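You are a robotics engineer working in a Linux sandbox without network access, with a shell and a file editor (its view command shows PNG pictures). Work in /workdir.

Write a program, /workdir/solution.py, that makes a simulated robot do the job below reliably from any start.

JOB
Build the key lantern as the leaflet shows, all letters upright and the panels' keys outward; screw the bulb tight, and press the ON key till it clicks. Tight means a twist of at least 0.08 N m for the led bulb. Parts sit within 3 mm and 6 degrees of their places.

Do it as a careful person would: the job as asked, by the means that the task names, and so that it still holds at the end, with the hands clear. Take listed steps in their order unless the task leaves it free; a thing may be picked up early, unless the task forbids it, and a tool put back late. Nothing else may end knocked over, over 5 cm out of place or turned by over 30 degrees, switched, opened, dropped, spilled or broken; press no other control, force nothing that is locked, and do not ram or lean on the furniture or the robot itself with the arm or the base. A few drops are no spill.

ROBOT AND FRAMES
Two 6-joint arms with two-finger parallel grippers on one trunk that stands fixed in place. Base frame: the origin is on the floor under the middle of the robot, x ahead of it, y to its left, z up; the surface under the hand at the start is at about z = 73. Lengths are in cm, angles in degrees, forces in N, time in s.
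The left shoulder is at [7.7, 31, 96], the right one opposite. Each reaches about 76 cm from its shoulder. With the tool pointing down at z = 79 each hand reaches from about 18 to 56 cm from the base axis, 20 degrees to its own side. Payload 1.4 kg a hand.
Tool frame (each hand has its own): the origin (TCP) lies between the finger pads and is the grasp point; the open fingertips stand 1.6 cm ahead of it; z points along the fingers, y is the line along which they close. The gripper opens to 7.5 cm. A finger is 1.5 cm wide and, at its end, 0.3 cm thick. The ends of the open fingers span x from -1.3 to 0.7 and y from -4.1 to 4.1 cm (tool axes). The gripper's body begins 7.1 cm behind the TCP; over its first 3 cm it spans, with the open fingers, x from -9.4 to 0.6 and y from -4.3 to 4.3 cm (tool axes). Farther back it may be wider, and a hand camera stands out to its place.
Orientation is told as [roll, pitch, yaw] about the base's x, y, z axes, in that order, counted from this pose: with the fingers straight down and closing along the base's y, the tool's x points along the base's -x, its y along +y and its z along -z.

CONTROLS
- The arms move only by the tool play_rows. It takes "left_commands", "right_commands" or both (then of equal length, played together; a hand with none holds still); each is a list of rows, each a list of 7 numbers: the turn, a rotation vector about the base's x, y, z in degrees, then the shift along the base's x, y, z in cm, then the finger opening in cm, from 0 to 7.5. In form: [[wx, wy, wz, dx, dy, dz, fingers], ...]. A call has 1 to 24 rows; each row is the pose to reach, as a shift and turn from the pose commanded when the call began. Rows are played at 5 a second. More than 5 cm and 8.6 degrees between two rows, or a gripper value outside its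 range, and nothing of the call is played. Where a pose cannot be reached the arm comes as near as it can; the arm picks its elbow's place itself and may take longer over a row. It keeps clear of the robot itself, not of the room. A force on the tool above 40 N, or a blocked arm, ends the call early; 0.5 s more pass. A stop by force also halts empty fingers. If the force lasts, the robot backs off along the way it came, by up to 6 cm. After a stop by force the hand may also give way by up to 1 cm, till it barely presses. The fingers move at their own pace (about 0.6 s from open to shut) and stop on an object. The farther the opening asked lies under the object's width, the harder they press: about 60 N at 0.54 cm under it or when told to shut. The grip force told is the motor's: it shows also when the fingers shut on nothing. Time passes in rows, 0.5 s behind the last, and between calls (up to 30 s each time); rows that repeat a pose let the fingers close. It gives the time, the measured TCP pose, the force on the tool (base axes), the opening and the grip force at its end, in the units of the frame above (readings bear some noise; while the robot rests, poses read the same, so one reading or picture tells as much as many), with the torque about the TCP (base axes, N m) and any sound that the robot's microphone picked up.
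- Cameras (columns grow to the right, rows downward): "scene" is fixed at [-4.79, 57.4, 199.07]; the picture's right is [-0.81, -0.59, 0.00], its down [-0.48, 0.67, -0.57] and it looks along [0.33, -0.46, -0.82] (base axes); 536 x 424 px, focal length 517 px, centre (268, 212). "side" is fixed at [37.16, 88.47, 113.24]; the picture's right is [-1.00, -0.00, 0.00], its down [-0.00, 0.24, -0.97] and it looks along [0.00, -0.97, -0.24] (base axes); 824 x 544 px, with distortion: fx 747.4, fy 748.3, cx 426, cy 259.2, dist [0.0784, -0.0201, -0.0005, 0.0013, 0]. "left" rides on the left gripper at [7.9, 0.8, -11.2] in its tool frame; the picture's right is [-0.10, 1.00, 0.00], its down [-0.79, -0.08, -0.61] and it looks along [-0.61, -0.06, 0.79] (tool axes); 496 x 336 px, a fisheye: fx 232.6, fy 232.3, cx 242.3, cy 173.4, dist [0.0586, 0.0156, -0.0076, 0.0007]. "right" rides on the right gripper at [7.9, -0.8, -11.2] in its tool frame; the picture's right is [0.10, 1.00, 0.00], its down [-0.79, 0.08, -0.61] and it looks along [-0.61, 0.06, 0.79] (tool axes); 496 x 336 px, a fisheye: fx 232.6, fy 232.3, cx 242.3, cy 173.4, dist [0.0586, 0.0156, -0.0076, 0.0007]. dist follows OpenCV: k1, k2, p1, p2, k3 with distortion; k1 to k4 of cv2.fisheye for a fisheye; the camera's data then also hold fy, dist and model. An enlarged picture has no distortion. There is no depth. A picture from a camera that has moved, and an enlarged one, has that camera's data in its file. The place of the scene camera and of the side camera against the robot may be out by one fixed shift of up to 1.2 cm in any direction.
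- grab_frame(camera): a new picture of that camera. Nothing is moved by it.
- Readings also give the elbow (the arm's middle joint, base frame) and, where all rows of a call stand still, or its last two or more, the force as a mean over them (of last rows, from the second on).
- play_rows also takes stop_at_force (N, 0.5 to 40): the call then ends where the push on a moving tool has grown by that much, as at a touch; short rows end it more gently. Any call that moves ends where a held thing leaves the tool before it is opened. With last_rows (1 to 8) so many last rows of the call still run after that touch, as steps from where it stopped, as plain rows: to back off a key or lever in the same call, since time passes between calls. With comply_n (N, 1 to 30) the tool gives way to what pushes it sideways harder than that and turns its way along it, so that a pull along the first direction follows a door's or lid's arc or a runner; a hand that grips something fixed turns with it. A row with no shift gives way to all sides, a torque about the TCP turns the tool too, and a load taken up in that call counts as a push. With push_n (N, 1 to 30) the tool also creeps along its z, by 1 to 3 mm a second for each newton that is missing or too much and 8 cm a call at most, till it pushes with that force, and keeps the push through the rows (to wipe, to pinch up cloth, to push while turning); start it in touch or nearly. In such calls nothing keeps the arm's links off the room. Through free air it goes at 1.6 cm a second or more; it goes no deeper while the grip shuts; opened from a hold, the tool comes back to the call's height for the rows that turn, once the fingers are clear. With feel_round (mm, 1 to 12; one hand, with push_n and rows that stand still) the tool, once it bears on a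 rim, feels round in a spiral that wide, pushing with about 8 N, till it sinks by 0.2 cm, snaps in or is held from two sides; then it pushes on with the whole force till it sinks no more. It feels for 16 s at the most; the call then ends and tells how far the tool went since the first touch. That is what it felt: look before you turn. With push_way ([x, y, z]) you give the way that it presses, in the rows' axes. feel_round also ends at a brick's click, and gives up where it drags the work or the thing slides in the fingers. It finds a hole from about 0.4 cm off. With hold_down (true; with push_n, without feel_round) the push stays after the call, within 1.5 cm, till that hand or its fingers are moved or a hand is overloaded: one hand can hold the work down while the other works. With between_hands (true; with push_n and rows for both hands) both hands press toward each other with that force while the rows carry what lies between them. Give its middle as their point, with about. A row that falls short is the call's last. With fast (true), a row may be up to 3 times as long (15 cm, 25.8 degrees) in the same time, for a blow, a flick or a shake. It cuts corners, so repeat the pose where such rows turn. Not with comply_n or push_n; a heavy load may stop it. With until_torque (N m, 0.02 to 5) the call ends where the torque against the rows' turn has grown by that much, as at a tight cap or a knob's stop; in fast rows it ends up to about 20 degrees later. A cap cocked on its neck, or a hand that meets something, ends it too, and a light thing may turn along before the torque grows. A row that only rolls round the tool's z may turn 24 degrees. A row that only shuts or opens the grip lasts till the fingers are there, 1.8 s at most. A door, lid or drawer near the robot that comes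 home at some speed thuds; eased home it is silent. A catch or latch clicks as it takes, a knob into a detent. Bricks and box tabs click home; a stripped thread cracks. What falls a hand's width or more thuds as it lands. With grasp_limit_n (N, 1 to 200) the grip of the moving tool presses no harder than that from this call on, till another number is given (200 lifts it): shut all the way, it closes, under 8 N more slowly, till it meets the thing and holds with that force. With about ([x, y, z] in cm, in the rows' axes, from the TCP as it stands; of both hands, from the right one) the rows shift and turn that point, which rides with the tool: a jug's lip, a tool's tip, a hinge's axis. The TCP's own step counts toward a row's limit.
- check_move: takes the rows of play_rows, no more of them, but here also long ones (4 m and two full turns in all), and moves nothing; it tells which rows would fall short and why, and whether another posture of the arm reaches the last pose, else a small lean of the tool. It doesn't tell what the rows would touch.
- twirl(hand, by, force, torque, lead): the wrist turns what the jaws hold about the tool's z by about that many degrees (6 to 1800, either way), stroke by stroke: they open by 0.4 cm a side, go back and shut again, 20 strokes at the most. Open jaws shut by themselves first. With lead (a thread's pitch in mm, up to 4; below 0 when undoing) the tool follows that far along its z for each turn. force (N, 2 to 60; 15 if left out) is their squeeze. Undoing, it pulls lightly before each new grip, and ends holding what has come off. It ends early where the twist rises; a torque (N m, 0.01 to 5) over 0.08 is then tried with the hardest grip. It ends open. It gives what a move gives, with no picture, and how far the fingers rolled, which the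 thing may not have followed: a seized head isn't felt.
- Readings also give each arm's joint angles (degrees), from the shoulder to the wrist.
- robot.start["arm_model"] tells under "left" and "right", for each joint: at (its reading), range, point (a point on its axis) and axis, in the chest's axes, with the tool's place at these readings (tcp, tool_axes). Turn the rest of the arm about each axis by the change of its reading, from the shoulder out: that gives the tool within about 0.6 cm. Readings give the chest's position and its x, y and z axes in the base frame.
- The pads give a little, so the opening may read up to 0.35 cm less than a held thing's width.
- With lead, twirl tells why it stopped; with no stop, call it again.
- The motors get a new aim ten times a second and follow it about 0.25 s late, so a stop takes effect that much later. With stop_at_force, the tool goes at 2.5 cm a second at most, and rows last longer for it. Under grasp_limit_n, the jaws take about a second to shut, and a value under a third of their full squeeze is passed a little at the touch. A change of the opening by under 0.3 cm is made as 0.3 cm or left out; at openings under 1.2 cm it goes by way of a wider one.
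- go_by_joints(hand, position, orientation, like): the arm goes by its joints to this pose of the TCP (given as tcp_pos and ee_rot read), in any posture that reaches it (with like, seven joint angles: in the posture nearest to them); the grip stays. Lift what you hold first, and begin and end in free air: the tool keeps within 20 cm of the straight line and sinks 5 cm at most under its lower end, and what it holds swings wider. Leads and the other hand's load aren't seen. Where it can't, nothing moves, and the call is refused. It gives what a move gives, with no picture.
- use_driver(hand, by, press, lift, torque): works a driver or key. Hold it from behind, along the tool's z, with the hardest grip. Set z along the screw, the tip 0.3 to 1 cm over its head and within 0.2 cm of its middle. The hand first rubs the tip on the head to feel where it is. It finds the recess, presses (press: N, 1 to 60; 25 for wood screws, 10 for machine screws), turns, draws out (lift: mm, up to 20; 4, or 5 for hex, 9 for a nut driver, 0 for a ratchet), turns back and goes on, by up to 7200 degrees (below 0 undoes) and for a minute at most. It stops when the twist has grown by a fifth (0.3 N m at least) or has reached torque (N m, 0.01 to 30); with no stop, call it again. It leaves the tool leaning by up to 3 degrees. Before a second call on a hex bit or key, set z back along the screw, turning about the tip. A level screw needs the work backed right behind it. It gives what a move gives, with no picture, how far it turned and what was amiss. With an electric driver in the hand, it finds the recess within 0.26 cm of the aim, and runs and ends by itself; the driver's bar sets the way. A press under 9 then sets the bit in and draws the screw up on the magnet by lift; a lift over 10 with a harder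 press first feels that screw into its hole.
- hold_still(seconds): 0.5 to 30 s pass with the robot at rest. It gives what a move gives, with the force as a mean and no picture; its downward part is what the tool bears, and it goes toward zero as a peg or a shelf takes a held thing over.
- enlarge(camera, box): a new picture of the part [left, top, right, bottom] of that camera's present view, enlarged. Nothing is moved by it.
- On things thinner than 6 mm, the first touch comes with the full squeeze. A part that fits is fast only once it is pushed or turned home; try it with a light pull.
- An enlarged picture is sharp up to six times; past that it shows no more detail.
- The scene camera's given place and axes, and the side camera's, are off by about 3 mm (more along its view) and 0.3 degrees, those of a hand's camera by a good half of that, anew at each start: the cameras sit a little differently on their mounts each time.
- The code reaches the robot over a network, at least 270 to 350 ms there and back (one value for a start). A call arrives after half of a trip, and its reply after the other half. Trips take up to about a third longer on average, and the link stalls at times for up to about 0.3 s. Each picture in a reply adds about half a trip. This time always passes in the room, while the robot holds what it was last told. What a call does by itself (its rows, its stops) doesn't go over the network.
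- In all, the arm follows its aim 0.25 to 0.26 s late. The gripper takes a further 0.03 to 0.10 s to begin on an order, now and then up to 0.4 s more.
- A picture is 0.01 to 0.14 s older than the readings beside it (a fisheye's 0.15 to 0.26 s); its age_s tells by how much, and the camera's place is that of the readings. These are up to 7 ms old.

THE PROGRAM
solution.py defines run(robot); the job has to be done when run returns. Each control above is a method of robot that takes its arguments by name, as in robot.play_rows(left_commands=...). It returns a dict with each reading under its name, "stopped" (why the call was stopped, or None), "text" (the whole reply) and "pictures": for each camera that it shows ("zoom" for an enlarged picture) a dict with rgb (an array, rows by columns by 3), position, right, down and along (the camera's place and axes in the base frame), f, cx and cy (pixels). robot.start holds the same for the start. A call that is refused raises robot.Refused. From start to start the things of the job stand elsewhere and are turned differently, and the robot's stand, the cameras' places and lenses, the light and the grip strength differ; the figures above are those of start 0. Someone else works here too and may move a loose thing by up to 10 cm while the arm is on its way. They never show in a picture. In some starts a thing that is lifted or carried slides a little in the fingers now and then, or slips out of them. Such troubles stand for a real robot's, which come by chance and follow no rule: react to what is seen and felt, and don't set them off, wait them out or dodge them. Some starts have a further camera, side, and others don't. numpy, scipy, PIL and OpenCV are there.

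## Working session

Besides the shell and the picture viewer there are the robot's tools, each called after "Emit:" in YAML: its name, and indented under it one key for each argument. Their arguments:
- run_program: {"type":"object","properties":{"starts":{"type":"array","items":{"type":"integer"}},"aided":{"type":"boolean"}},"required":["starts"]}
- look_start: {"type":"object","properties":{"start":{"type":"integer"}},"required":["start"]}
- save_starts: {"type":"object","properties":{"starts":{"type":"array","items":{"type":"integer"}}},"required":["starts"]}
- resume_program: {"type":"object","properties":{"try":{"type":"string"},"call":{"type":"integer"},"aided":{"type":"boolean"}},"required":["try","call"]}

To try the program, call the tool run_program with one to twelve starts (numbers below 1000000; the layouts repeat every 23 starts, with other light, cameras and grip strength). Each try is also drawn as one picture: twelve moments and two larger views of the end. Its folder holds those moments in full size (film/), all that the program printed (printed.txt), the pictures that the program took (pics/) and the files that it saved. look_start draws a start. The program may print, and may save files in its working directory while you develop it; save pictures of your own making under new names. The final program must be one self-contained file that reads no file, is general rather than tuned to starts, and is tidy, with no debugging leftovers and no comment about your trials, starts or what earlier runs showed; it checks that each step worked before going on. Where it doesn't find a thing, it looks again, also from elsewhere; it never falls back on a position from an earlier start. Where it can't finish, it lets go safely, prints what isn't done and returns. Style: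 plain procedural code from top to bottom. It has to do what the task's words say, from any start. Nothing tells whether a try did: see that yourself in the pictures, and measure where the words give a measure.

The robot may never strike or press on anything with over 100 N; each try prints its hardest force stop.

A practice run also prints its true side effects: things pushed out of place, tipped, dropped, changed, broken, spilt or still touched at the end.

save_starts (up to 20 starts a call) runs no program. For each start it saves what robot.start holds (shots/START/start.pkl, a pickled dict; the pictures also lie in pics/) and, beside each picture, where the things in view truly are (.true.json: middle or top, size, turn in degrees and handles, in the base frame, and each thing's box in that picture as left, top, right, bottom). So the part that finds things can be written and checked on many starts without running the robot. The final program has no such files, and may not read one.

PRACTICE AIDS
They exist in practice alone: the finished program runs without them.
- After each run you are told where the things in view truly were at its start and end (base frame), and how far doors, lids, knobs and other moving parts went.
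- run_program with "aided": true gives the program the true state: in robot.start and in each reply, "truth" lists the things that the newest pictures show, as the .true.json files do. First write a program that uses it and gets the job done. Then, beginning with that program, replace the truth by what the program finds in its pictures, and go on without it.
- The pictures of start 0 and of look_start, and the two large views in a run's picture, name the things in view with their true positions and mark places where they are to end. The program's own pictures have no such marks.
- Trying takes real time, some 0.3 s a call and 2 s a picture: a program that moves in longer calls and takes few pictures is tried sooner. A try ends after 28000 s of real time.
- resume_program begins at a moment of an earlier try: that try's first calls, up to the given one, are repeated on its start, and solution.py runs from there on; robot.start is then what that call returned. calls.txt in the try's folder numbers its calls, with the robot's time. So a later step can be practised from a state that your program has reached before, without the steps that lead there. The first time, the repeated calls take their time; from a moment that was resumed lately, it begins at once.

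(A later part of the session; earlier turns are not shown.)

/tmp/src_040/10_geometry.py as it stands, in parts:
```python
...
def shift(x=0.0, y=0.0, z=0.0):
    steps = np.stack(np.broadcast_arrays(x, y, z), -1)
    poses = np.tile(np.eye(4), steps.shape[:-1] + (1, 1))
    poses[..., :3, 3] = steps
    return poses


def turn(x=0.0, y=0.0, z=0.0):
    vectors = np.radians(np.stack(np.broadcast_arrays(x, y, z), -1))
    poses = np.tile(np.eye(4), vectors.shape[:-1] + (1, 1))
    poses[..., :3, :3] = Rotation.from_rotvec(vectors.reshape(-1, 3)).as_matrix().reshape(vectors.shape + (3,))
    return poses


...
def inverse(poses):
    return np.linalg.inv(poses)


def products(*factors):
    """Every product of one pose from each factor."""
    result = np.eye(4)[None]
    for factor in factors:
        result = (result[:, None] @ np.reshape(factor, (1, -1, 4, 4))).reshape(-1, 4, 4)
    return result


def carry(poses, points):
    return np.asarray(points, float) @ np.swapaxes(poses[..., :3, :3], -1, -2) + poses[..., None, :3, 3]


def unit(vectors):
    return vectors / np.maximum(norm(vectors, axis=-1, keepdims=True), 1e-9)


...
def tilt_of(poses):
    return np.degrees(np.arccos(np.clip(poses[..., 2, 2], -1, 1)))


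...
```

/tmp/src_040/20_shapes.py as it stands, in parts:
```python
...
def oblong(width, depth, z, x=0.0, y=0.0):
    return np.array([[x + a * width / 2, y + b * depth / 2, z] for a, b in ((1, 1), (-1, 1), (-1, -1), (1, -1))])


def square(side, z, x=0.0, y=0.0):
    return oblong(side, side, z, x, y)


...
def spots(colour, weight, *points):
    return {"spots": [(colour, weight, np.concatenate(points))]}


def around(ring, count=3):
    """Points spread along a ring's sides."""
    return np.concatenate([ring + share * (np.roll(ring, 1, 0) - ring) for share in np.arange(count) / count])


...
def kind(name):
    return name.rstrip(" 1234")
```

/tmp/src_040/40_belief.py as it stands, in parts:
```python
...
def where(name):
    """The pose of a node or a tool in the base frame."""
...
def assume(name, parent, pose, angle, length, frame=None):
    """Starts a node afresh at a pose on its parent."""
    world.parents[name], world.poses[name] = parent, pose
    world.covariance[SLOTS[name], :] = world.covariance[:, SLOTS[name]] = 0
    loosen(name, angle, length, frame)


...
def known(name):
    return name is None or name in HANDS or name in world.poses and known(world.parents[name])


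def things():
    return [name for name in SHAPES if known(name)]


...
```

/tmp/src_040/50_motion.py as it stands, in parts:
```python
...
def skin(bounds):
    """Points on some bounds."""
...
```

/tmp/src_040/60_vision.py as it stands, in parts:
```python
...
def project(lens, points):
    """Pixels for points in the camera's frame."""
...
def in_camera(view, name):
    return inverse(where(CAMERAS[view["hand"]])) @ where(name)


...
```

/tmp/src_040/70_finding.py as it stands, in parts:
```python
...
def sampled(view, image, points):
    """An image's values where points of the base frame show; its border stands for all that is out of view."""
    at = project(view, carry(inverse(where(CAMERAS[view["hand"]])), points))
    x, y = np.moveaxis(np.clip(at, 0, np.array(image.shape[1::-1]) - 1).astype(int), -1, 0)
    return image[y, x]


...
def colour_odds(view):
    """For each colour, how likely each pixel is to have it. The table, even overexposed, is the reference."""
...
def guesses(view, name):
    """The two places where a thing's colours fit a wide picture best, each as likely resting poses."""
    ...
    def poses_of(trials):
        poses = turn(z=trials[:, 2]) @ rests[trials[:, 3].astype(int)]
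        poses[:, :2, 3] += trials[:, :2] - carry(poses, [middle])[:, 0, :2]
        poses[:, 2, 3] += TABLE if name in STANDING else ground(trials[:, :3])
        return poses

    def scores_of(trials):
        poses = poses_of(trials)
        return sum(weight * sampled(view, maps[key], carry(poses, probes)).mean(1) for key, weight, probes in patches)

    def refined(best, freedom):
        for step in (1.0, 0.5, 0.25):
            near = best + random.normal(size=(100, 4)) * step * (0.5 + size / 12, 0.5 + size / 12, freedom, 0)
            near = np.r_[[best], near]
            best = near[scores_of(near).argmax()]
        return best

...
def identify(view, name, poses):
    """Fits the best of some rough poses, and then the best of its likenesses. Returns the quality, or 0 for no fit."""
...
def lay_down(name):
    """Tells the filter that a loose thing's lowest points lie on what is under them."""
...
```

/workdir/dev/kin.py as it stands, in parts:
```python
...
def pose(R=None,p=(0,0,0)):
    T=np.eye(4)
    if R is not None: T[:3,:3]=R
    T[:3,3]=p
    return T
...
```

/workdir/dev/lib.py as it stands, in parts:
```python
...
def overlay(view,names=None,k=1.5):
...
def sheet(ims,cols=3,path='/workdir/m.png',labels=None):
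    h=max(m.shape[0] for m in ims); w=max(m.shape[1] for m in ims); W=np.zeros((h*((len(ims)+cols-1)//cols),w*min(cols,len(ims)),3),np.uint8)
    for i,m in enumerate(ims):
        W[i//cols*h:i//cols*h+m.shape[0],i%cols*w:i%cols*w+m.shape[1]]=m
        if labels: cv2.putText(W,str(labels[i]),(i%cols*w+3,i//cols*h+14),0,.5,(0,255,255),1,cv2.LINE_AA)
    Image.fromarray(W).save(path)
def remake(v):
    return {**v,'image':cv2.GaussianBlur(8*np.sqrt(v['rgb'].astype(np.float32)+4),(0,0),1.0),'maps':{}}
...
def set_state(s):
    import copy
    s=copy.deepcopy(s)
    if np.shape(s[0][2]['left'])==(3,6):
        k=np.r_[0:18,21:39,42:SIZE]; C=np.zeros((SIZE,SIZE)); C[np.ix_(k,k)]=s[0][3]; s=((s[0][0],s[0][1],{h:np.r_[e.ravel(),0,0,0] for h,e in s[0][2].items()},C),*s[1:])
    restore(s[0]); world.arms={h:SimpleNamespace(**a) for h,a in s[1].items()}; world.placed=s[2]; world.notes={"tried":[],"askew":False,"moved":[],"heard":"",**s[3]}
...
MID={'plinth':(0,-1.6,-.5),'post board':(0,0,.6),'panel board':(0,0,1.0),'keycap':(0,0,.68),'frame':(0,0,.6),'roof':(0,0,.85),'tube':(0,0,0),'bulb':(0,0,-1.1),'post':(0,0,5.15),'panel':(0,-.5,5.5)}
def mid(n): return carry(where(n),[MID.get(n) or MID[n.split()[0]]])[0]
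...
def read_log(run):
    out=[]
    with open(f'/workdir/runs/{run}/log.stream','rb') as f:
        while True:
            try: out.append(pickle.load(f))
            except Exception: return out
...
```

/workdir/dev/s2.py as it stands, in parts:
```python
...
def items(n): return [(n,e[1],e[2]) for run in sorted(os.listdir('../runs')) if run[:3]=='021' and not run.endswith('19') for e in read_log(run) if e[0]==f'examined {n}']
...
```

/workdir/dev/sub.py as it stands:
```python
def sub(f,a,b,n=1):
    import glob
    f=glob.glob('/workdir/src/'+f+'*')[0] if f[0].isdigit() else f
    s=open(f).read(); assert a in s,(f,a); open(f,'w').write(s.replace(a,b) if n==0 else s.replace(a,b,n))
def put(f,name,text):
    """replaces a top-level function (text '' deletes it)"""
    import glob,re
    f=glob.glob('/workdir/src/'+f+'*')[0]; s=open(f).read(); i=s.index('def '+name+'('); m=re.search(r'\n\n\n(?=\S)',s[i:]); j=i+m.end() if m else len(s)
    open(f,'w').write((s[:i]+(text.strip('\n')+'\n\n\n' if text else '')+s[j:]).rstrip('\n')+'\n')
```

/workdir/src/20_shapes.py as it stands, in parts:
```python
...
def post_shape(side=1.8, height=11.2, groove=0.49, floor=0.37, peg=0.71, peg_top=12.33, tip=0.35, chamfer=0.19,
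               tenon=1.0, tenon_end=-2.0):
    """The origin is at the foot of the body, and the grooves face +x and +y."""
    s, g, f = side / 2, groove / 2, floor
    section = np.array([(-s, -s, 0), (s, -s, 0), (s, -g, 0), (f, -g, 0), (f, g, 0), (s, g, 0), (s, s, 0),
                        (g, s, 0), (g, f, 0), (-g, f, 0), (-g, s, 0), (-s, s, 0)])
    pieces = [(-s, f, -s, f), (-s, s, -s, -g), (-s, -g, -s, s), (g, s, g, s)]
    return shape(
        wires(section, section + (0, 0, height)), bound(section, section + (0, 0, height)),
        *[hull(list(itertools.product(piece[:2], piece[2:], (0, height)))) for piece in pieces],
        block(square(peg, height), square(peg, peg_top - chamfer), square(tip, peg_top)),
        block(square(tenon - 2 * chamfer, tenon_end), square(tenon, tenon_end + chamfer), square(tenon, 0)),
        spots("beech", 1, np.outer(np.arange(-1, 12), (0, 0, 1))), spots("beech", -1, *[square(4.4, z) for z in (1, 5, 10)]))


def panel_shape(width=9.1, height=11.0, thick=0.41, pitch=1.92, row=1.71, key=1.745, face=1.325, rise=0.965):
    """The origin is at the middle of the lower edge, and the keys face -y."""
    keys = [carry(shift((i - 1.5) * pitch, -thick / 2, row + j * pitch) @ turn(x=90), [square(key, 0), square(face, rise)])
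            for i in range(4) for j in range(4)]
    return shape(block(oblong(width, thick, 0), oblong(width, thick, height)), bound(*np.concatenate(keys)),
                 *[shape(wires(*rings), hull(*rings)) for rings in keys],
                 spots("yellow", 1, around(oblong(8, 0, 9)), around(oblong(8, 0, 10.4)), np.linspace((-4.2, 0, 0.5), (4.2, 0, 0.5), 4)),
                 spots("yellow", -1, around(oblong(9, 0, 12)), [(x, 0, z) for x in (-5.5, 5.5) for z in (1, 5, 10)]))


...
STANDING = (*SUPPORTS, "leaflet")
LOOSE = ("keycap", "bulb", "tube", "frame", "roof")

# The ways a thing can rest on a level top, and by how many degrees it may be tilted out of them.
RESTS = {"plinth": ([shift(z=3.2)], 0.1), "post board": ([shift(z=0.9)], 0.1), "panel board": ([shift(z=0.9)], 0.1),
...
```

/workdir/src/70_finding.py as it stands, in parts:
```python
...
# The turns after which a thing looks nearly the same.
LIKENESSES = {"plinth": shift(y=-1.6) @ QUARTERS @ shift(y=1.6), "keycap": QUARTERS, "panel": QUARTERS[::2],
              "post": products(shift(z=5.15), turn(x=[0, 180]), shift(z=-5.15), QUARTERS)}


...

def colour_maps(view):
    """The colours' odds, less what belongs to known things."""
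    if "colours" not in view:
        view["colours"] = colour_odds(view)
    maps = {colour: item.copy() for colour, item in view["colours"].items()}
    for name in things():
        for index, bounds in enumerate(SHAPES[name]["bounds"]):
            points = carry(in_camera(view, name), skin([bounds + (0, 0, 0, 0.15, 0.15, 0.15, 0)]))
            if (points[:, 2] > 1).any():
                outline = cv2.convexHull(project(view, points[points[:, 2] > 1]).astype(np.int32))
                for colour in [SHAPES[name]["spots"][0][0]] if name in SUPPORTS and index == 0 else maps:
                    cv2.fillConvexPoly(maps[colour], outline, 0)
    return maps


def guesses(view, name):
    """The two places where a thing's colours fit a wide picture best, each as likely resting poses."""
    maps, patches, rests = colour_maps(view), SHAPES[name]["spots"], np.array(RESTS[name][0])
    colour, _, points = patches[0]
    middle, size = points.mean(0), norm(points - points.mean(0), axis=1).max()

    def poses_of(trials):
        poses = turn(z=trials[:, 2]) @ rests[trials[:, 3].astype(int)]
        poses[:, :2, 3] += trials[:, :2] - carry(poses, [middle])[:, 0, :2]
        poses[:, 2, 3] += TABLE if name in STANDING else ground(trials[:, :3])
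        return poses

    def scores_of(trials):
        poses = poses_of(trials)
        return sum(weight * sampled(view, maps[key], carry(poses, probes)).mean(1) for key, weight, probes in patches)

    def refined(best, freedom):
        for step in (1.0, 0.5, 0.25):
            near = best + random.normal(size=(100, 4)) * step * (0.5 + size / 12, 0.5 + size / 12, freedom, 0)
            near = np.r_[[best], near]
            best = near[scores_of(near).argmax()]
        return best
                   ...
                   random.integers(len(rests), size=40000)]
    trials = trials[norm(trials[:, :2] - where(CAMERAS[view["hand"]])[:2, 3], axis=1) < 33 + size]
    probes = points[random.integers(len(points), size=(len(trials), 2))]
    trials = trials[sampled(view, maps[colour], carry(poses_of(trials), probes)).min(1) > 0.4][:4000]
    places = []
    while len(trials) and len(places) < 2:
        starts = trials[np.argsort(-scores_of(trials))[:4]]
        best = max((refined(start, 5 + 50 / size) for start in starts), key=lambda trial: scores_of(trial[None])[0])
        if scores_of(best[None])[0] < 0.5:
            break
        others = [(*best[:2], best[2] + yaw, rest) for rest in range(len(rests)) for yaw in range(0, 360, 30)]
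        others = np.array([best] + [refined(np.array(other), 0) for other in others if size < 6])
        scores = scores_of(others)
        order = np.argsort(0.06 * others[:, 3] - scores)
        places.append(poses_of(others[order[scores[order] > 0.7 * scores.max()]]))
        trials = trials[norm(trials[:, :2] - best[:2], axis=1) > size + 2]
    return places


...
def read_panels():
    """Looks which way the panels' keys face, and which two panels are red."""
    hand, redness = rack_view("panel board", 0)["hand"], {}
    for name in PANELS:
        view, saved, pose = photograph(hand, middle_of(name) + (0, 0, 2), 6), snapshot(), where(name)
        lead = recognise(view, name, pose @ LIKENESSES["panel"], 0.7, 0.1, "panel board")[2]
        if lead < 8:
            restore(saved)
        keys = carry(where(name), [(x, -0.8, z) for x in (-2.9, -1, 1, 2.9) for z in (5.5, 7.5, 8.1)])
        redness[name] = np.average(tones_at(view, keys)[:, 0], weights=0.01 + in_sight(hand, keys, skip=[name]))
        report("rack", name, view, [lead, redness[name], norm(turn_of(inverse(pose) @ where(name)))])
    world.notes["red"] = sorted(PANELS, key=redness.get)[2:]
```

View /workdir/m.png

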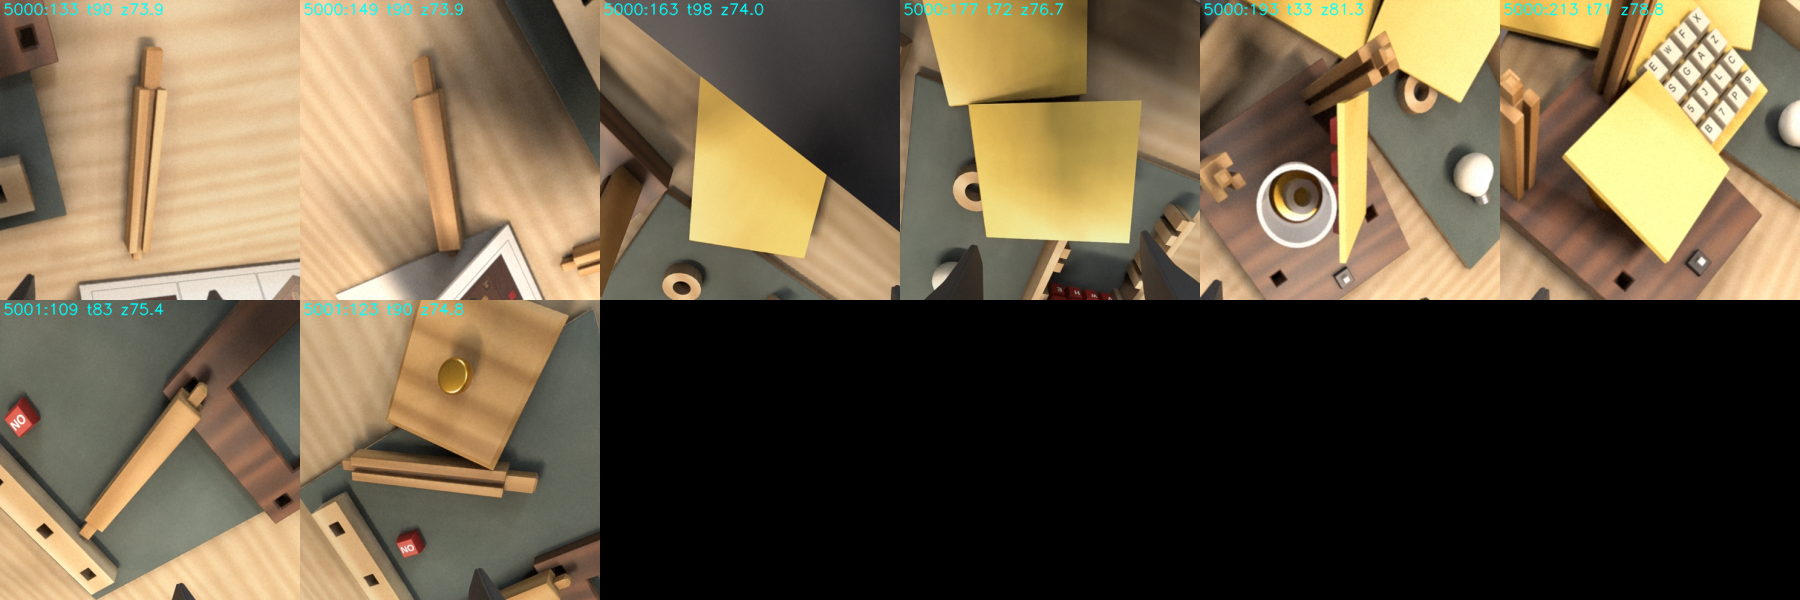

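```bash
cd /workdir/dev; cat > /tmp/e.py <<'E'
from sub import *
sub('20','''        spots("beech", 1, np.outer(np.arange(-1, 12), (0, 0, 1))), spots("beech", -1, *[square(4.4, z) for z in (1, 5, 10)]))''',
'''        spots("beech", 1, np.outer(np.arange(-1.7, 12.3, 0.8), (0, 0, 1)), *[square(1.1, z) for z in (0.5, 5.5, 10.7)]),
        spots("beech", -1, *[square(4.4, z) for z in (1, 5, 10)], np.outer((-3, -2.6, -2.3, 12.6, 12.9, 13.3), (0, 0, 1))))''')
sub('20','''                 spots("yellow", 1, around(oblong(8, 0, 9)), around(oblong(8, 0, 10.4)), np.linspace((-4.2, 0, 0.5), (4.2, 0, 0.5), 4)),
                 spots("yellow", -1, around(oblong(9, 0, 12)), [(x, 0, z) for x in (-5.5, 5.5) for z in (1, 5, 10)]))''',
'''                 spots("yellow", 1, rim(-0.3), oblong(6, 0, 9.5), oblong(2, 0, 9.5)), spots("yellow", -0.7, rim(0.4), rim(1)))''')
sub('20','''    keys = [carry(shift((i - 1.5)''','''    def rim(beyond):
        return carry(turn(x=90), around(oblong(width + 2 * beyond, height + 2 * beyond, 0, 0, height / 2), 8))

    keys = [carry(shift((i - 1.5)''')
sub('20','''LOOSE = ("keycap", "bulb", "tube", "frame", "roof")
''','''LOOSE = ("keycap", "bulb", "tube", "frame", "roof")
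RACKED = (*POSTS, *PANELS)
''')
sub('70','''LIKENESSES = {"plinth": shift(y=-1.6) @ QUARTERS @ shift(y=1.6), "keycap": QUARTERS, "panel": QUARTERS[::2],
''','''LIKENESSES = {"plinth": shift(y=-1.6) @ QUARTERS @ shift(y=1.6), "keycap": QUARTERS,
              "panel": products(shift(z=5.5), turn(y=[0, 180]), shift(z=-5.5), QUARTERS[::2]),
''')
sub('70','pose @ LIKENESSES["panel"], 0.7','pose @ QUARTERS[::2], 0.7')
put('70','colour_maps','''
def colour_maps(view):
    """The colours' odds, less what belongs to known things. Others may lie on the flat ones, and a panel on any."""
    if "colours" not in view:
        view["colours"] = colour_odds(view)
    maps = {colour: item.copy() for colour, item in view["colours"].items()}
    for name in things():
        for index, bounds in enumerate(SHAPES[name]["bounds"]):
            points = carry(in_camera(view, name), skin([bounds + (0, 0, 0, 0.15, 0.15, 0.15, 0)]))
            if (points[:, 2] > 1).any():
                outline = cv2.convexHull(project(view, points[points[:, 2] > 1]).astype(np.int32))
                flat = name == "frame" or name in SUPPORTS and index == 0
                for colour in {SHAPES[name]["spots"][0][0]} | (set() if flat else set(maps) - {"yellow"}):
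                    cv2.fillConvexPoly(maps[colour], outline, 0)
    return maps


def colour_scores(view, maps, name, poses):
    """How well a thing's colours fit a picture at each pose."""
    return sum(weight * sampled(view, maps[colour], carry(poses, points)).mean(1) for colour, weight, points in SHAPES[name]["spots"])


def tumbled(view, maps, name, pose):
    """Tilts, turns and lifts a rough pose at random until the colours of a thing that may lie anyhow fit best."""
    points, best = SHAPES[name]["spots"][0][2], pose[None]
    middle = shift(*points.mean(0))
    ray = unit(where(CAMERAS[view["hand"]])[:3, 3] - (pose @ middle)[:3, 3])
    for step in np.geomspace(1, 0.1, 9):
        turns, moves, nearer = np.split(random.normal(size=(250, 7)) * step * (20, 20, 20, 1, 1, 1, 3), (3, 6), 1)
        poses = shift(*(moves + nearer * ray).T) @ best[random.integers(len(best), size=250)]
        poses = np.r_[best, poses @ middle @ turn(*turns.T) @ inverse(middle)]
        heights = carry(poses, points)[..., 2] - TABLE
        best = poses[np.argsort(0.004 * heights.mean(1) + 0.3 * np.maximum(0.2 - heights.min(1), 0)
                                - colour_scores(view, maps, name, poses))[:8]]
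    return best[0]
''')
sub('70','''        poses = poses_of(trials)
        return sum(weight * sampled(view, maps[key], carry(poses, probes)).mean(1) for key, weight, probes in patches)
''','''        return colour_scores(view, maps, name, poses_of(trials))
''')
sub('70','''    maps, patches, rests = colour_maps(view), SHAPES[name]["spots"], np.array(RESTS[name][0])
    colour, _, points = patches[0]
''','''    maps, rests = colour_maps(view), np.array(RESTS[name][0])
    colour, _, points = SHAPES[name]["spots"][0]
''')
sub('70','''        if scores_of(best[None])[0] < 0.5:
            break
        others = [(*best[:2], best[2] + yaw, rest) for rest in range(len(rests)) for yaw in range(0, 360, 30)]
        others = np.array([best] + [refined(np.array(other), 0) for other in others if size < 6])
        scores = scores_of(others)
        order = np.argsort(0.06 * others[:, 3] - scores)
        places.append(poses_of(others[order[scores[order] > 0.7 * scores.max()]]))
''','''        if name in RACKED:
            poses = np.array([tumbled(view, maps, name, pose) for pose in poses_of(np.r_[starts, [best] * 4])])
        else:
            others = [(*best[:2], best[2] + yaw, rest) for rest in range(len(rests)) for yaw in range(0, 360, 30)]
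            others = np.array([best] + [refined(np.array(other), 0) for other in others if size < 6])
            poses = poses_of(others[np.argsort(0.06 * others[:, 3] - scores_of(others))])
        scores = colour_scores(view, maps, name, poses)
        if scores.max() < 0.5:
            break
        places.append(poses[scores > 0.7 * scores.max()])
''')
E
PYTHONPATH=. python3 /tmp/e.py; cat > ff.py <<'E'
from lib import *
import lib,glob
# ff.py PREFIX kind from : offline finder on the recorded falls
lib.report=lambda *a,**k:None
ims=[];lab=[];k=0;a=int(sys.argv[3]) if len(sys.argv)>3 else 0
for r in sorted(glob.glob('/workdir/runs/%s*'%sys.argv[1])):
    r=os.path.basename(r); L=read_log(r)
    for i,e in enumerate(L):
        if e[0].startswith('fallwide '+sys.argv[2]):
            k+=1
            if not a<k<=a+24: continue
            n=e[0][9:]; set_state(e[2]); t=e[3]; t0=time.time(); w=remake(e[1]); z=remake(L[i+1][1]); G=guesses(w,n); t1=time.time(); out='none'
            for poses in G:
                d=norm(carry(poses[0],[MID[kind(n)]])[0]-t['centre'])
                if d>8: out='far %.0f'%d; continue
                q=identify(z,n,poses)
                if q: lay_down(n); out='q%.2f d%.1f err %s tilt %.0f/%d'%(q,d,mid(n)-t['centre'],tilt_of(where(n)),t['tilt']); break
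                out='rejected d%.1f'%d; assume(n,None,poses[0],1,1)
            print(r[-4:],i,n,len(G),out,'%.1fs %.1fs'%(t1-t0,time.time()-t1))
            ims.append(cv2.resize(overlay(z,[n] if known(n) else ['plinth'],k=1),(300,300),interpolation=cv2.INTER_AREA)); lab.append(f'{r[-4:]}:{i} {out[:12]}')
sheet(ims,6,labels=lab)
E
python3 ff.py 042 p
```

```text
5000 132 post 3 1 q0.86 d0.9 err [ 0.   -0.04  0.01] tilt 90/90 0.4s 0.7s
5000 134 post 3 1 q0.70 d1.8 err [-0.44 -0.12 -0.65] tilt 106/90 0.2s 0.7s
5000 148 post 4 2 far 16 0.4s 0.6s
5000 150 post 4 2 q0.65 d2.5 err [-1.43  0.63  3.45] tilt 56/90 0.4s 0.7s
5000 162 panel 1 2 far 9 0.6s 0.7s
5000 164 panel 1 2 q0.86 d0.9 err [0.1  0.2  0.07] tilt 97/98 0.7s 0.7s
5000 176 panel 2 1 q0.97 d0.6 err [0.16 0.23 0.15] tilt 109/72 0.7s 0.7s
5000 178 panel 2 1 q0.97 d2.7 err [0.22 0.19 0.05] tilt 108/72 0.4s 0.6s
5000 192 panel 3 0 none 0.3s 0.0s
5000 194 panel 3 2 rejected d3.9 0.6s 1.1s
5000 212 panel 4 2 q0.60 d8.0 err [ 0.26  9.42 -1.62] tilt 85/71 0.6s 0.5s
5000 214 panel 4 1 far 9 0.6s 0.0s
5001 108 post 3 2 q0.87 d1.0 err [ 0.29 -0.11 -0.05] tilt 84/83 0.4s 0.7s
5001 110 post 3 2 q0.68 d1.7 err [ 0.15 -0.26 -0.02] tilt 83/83 0.4s 0.7s
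5001 122 post 4 2 far 12 0.4s 0.0s
5001 124 post 4 2 q0.86 d4.2 err [ 0.91 -1.07 -0.05] tilt 88/90 0.4s 0.7s
```

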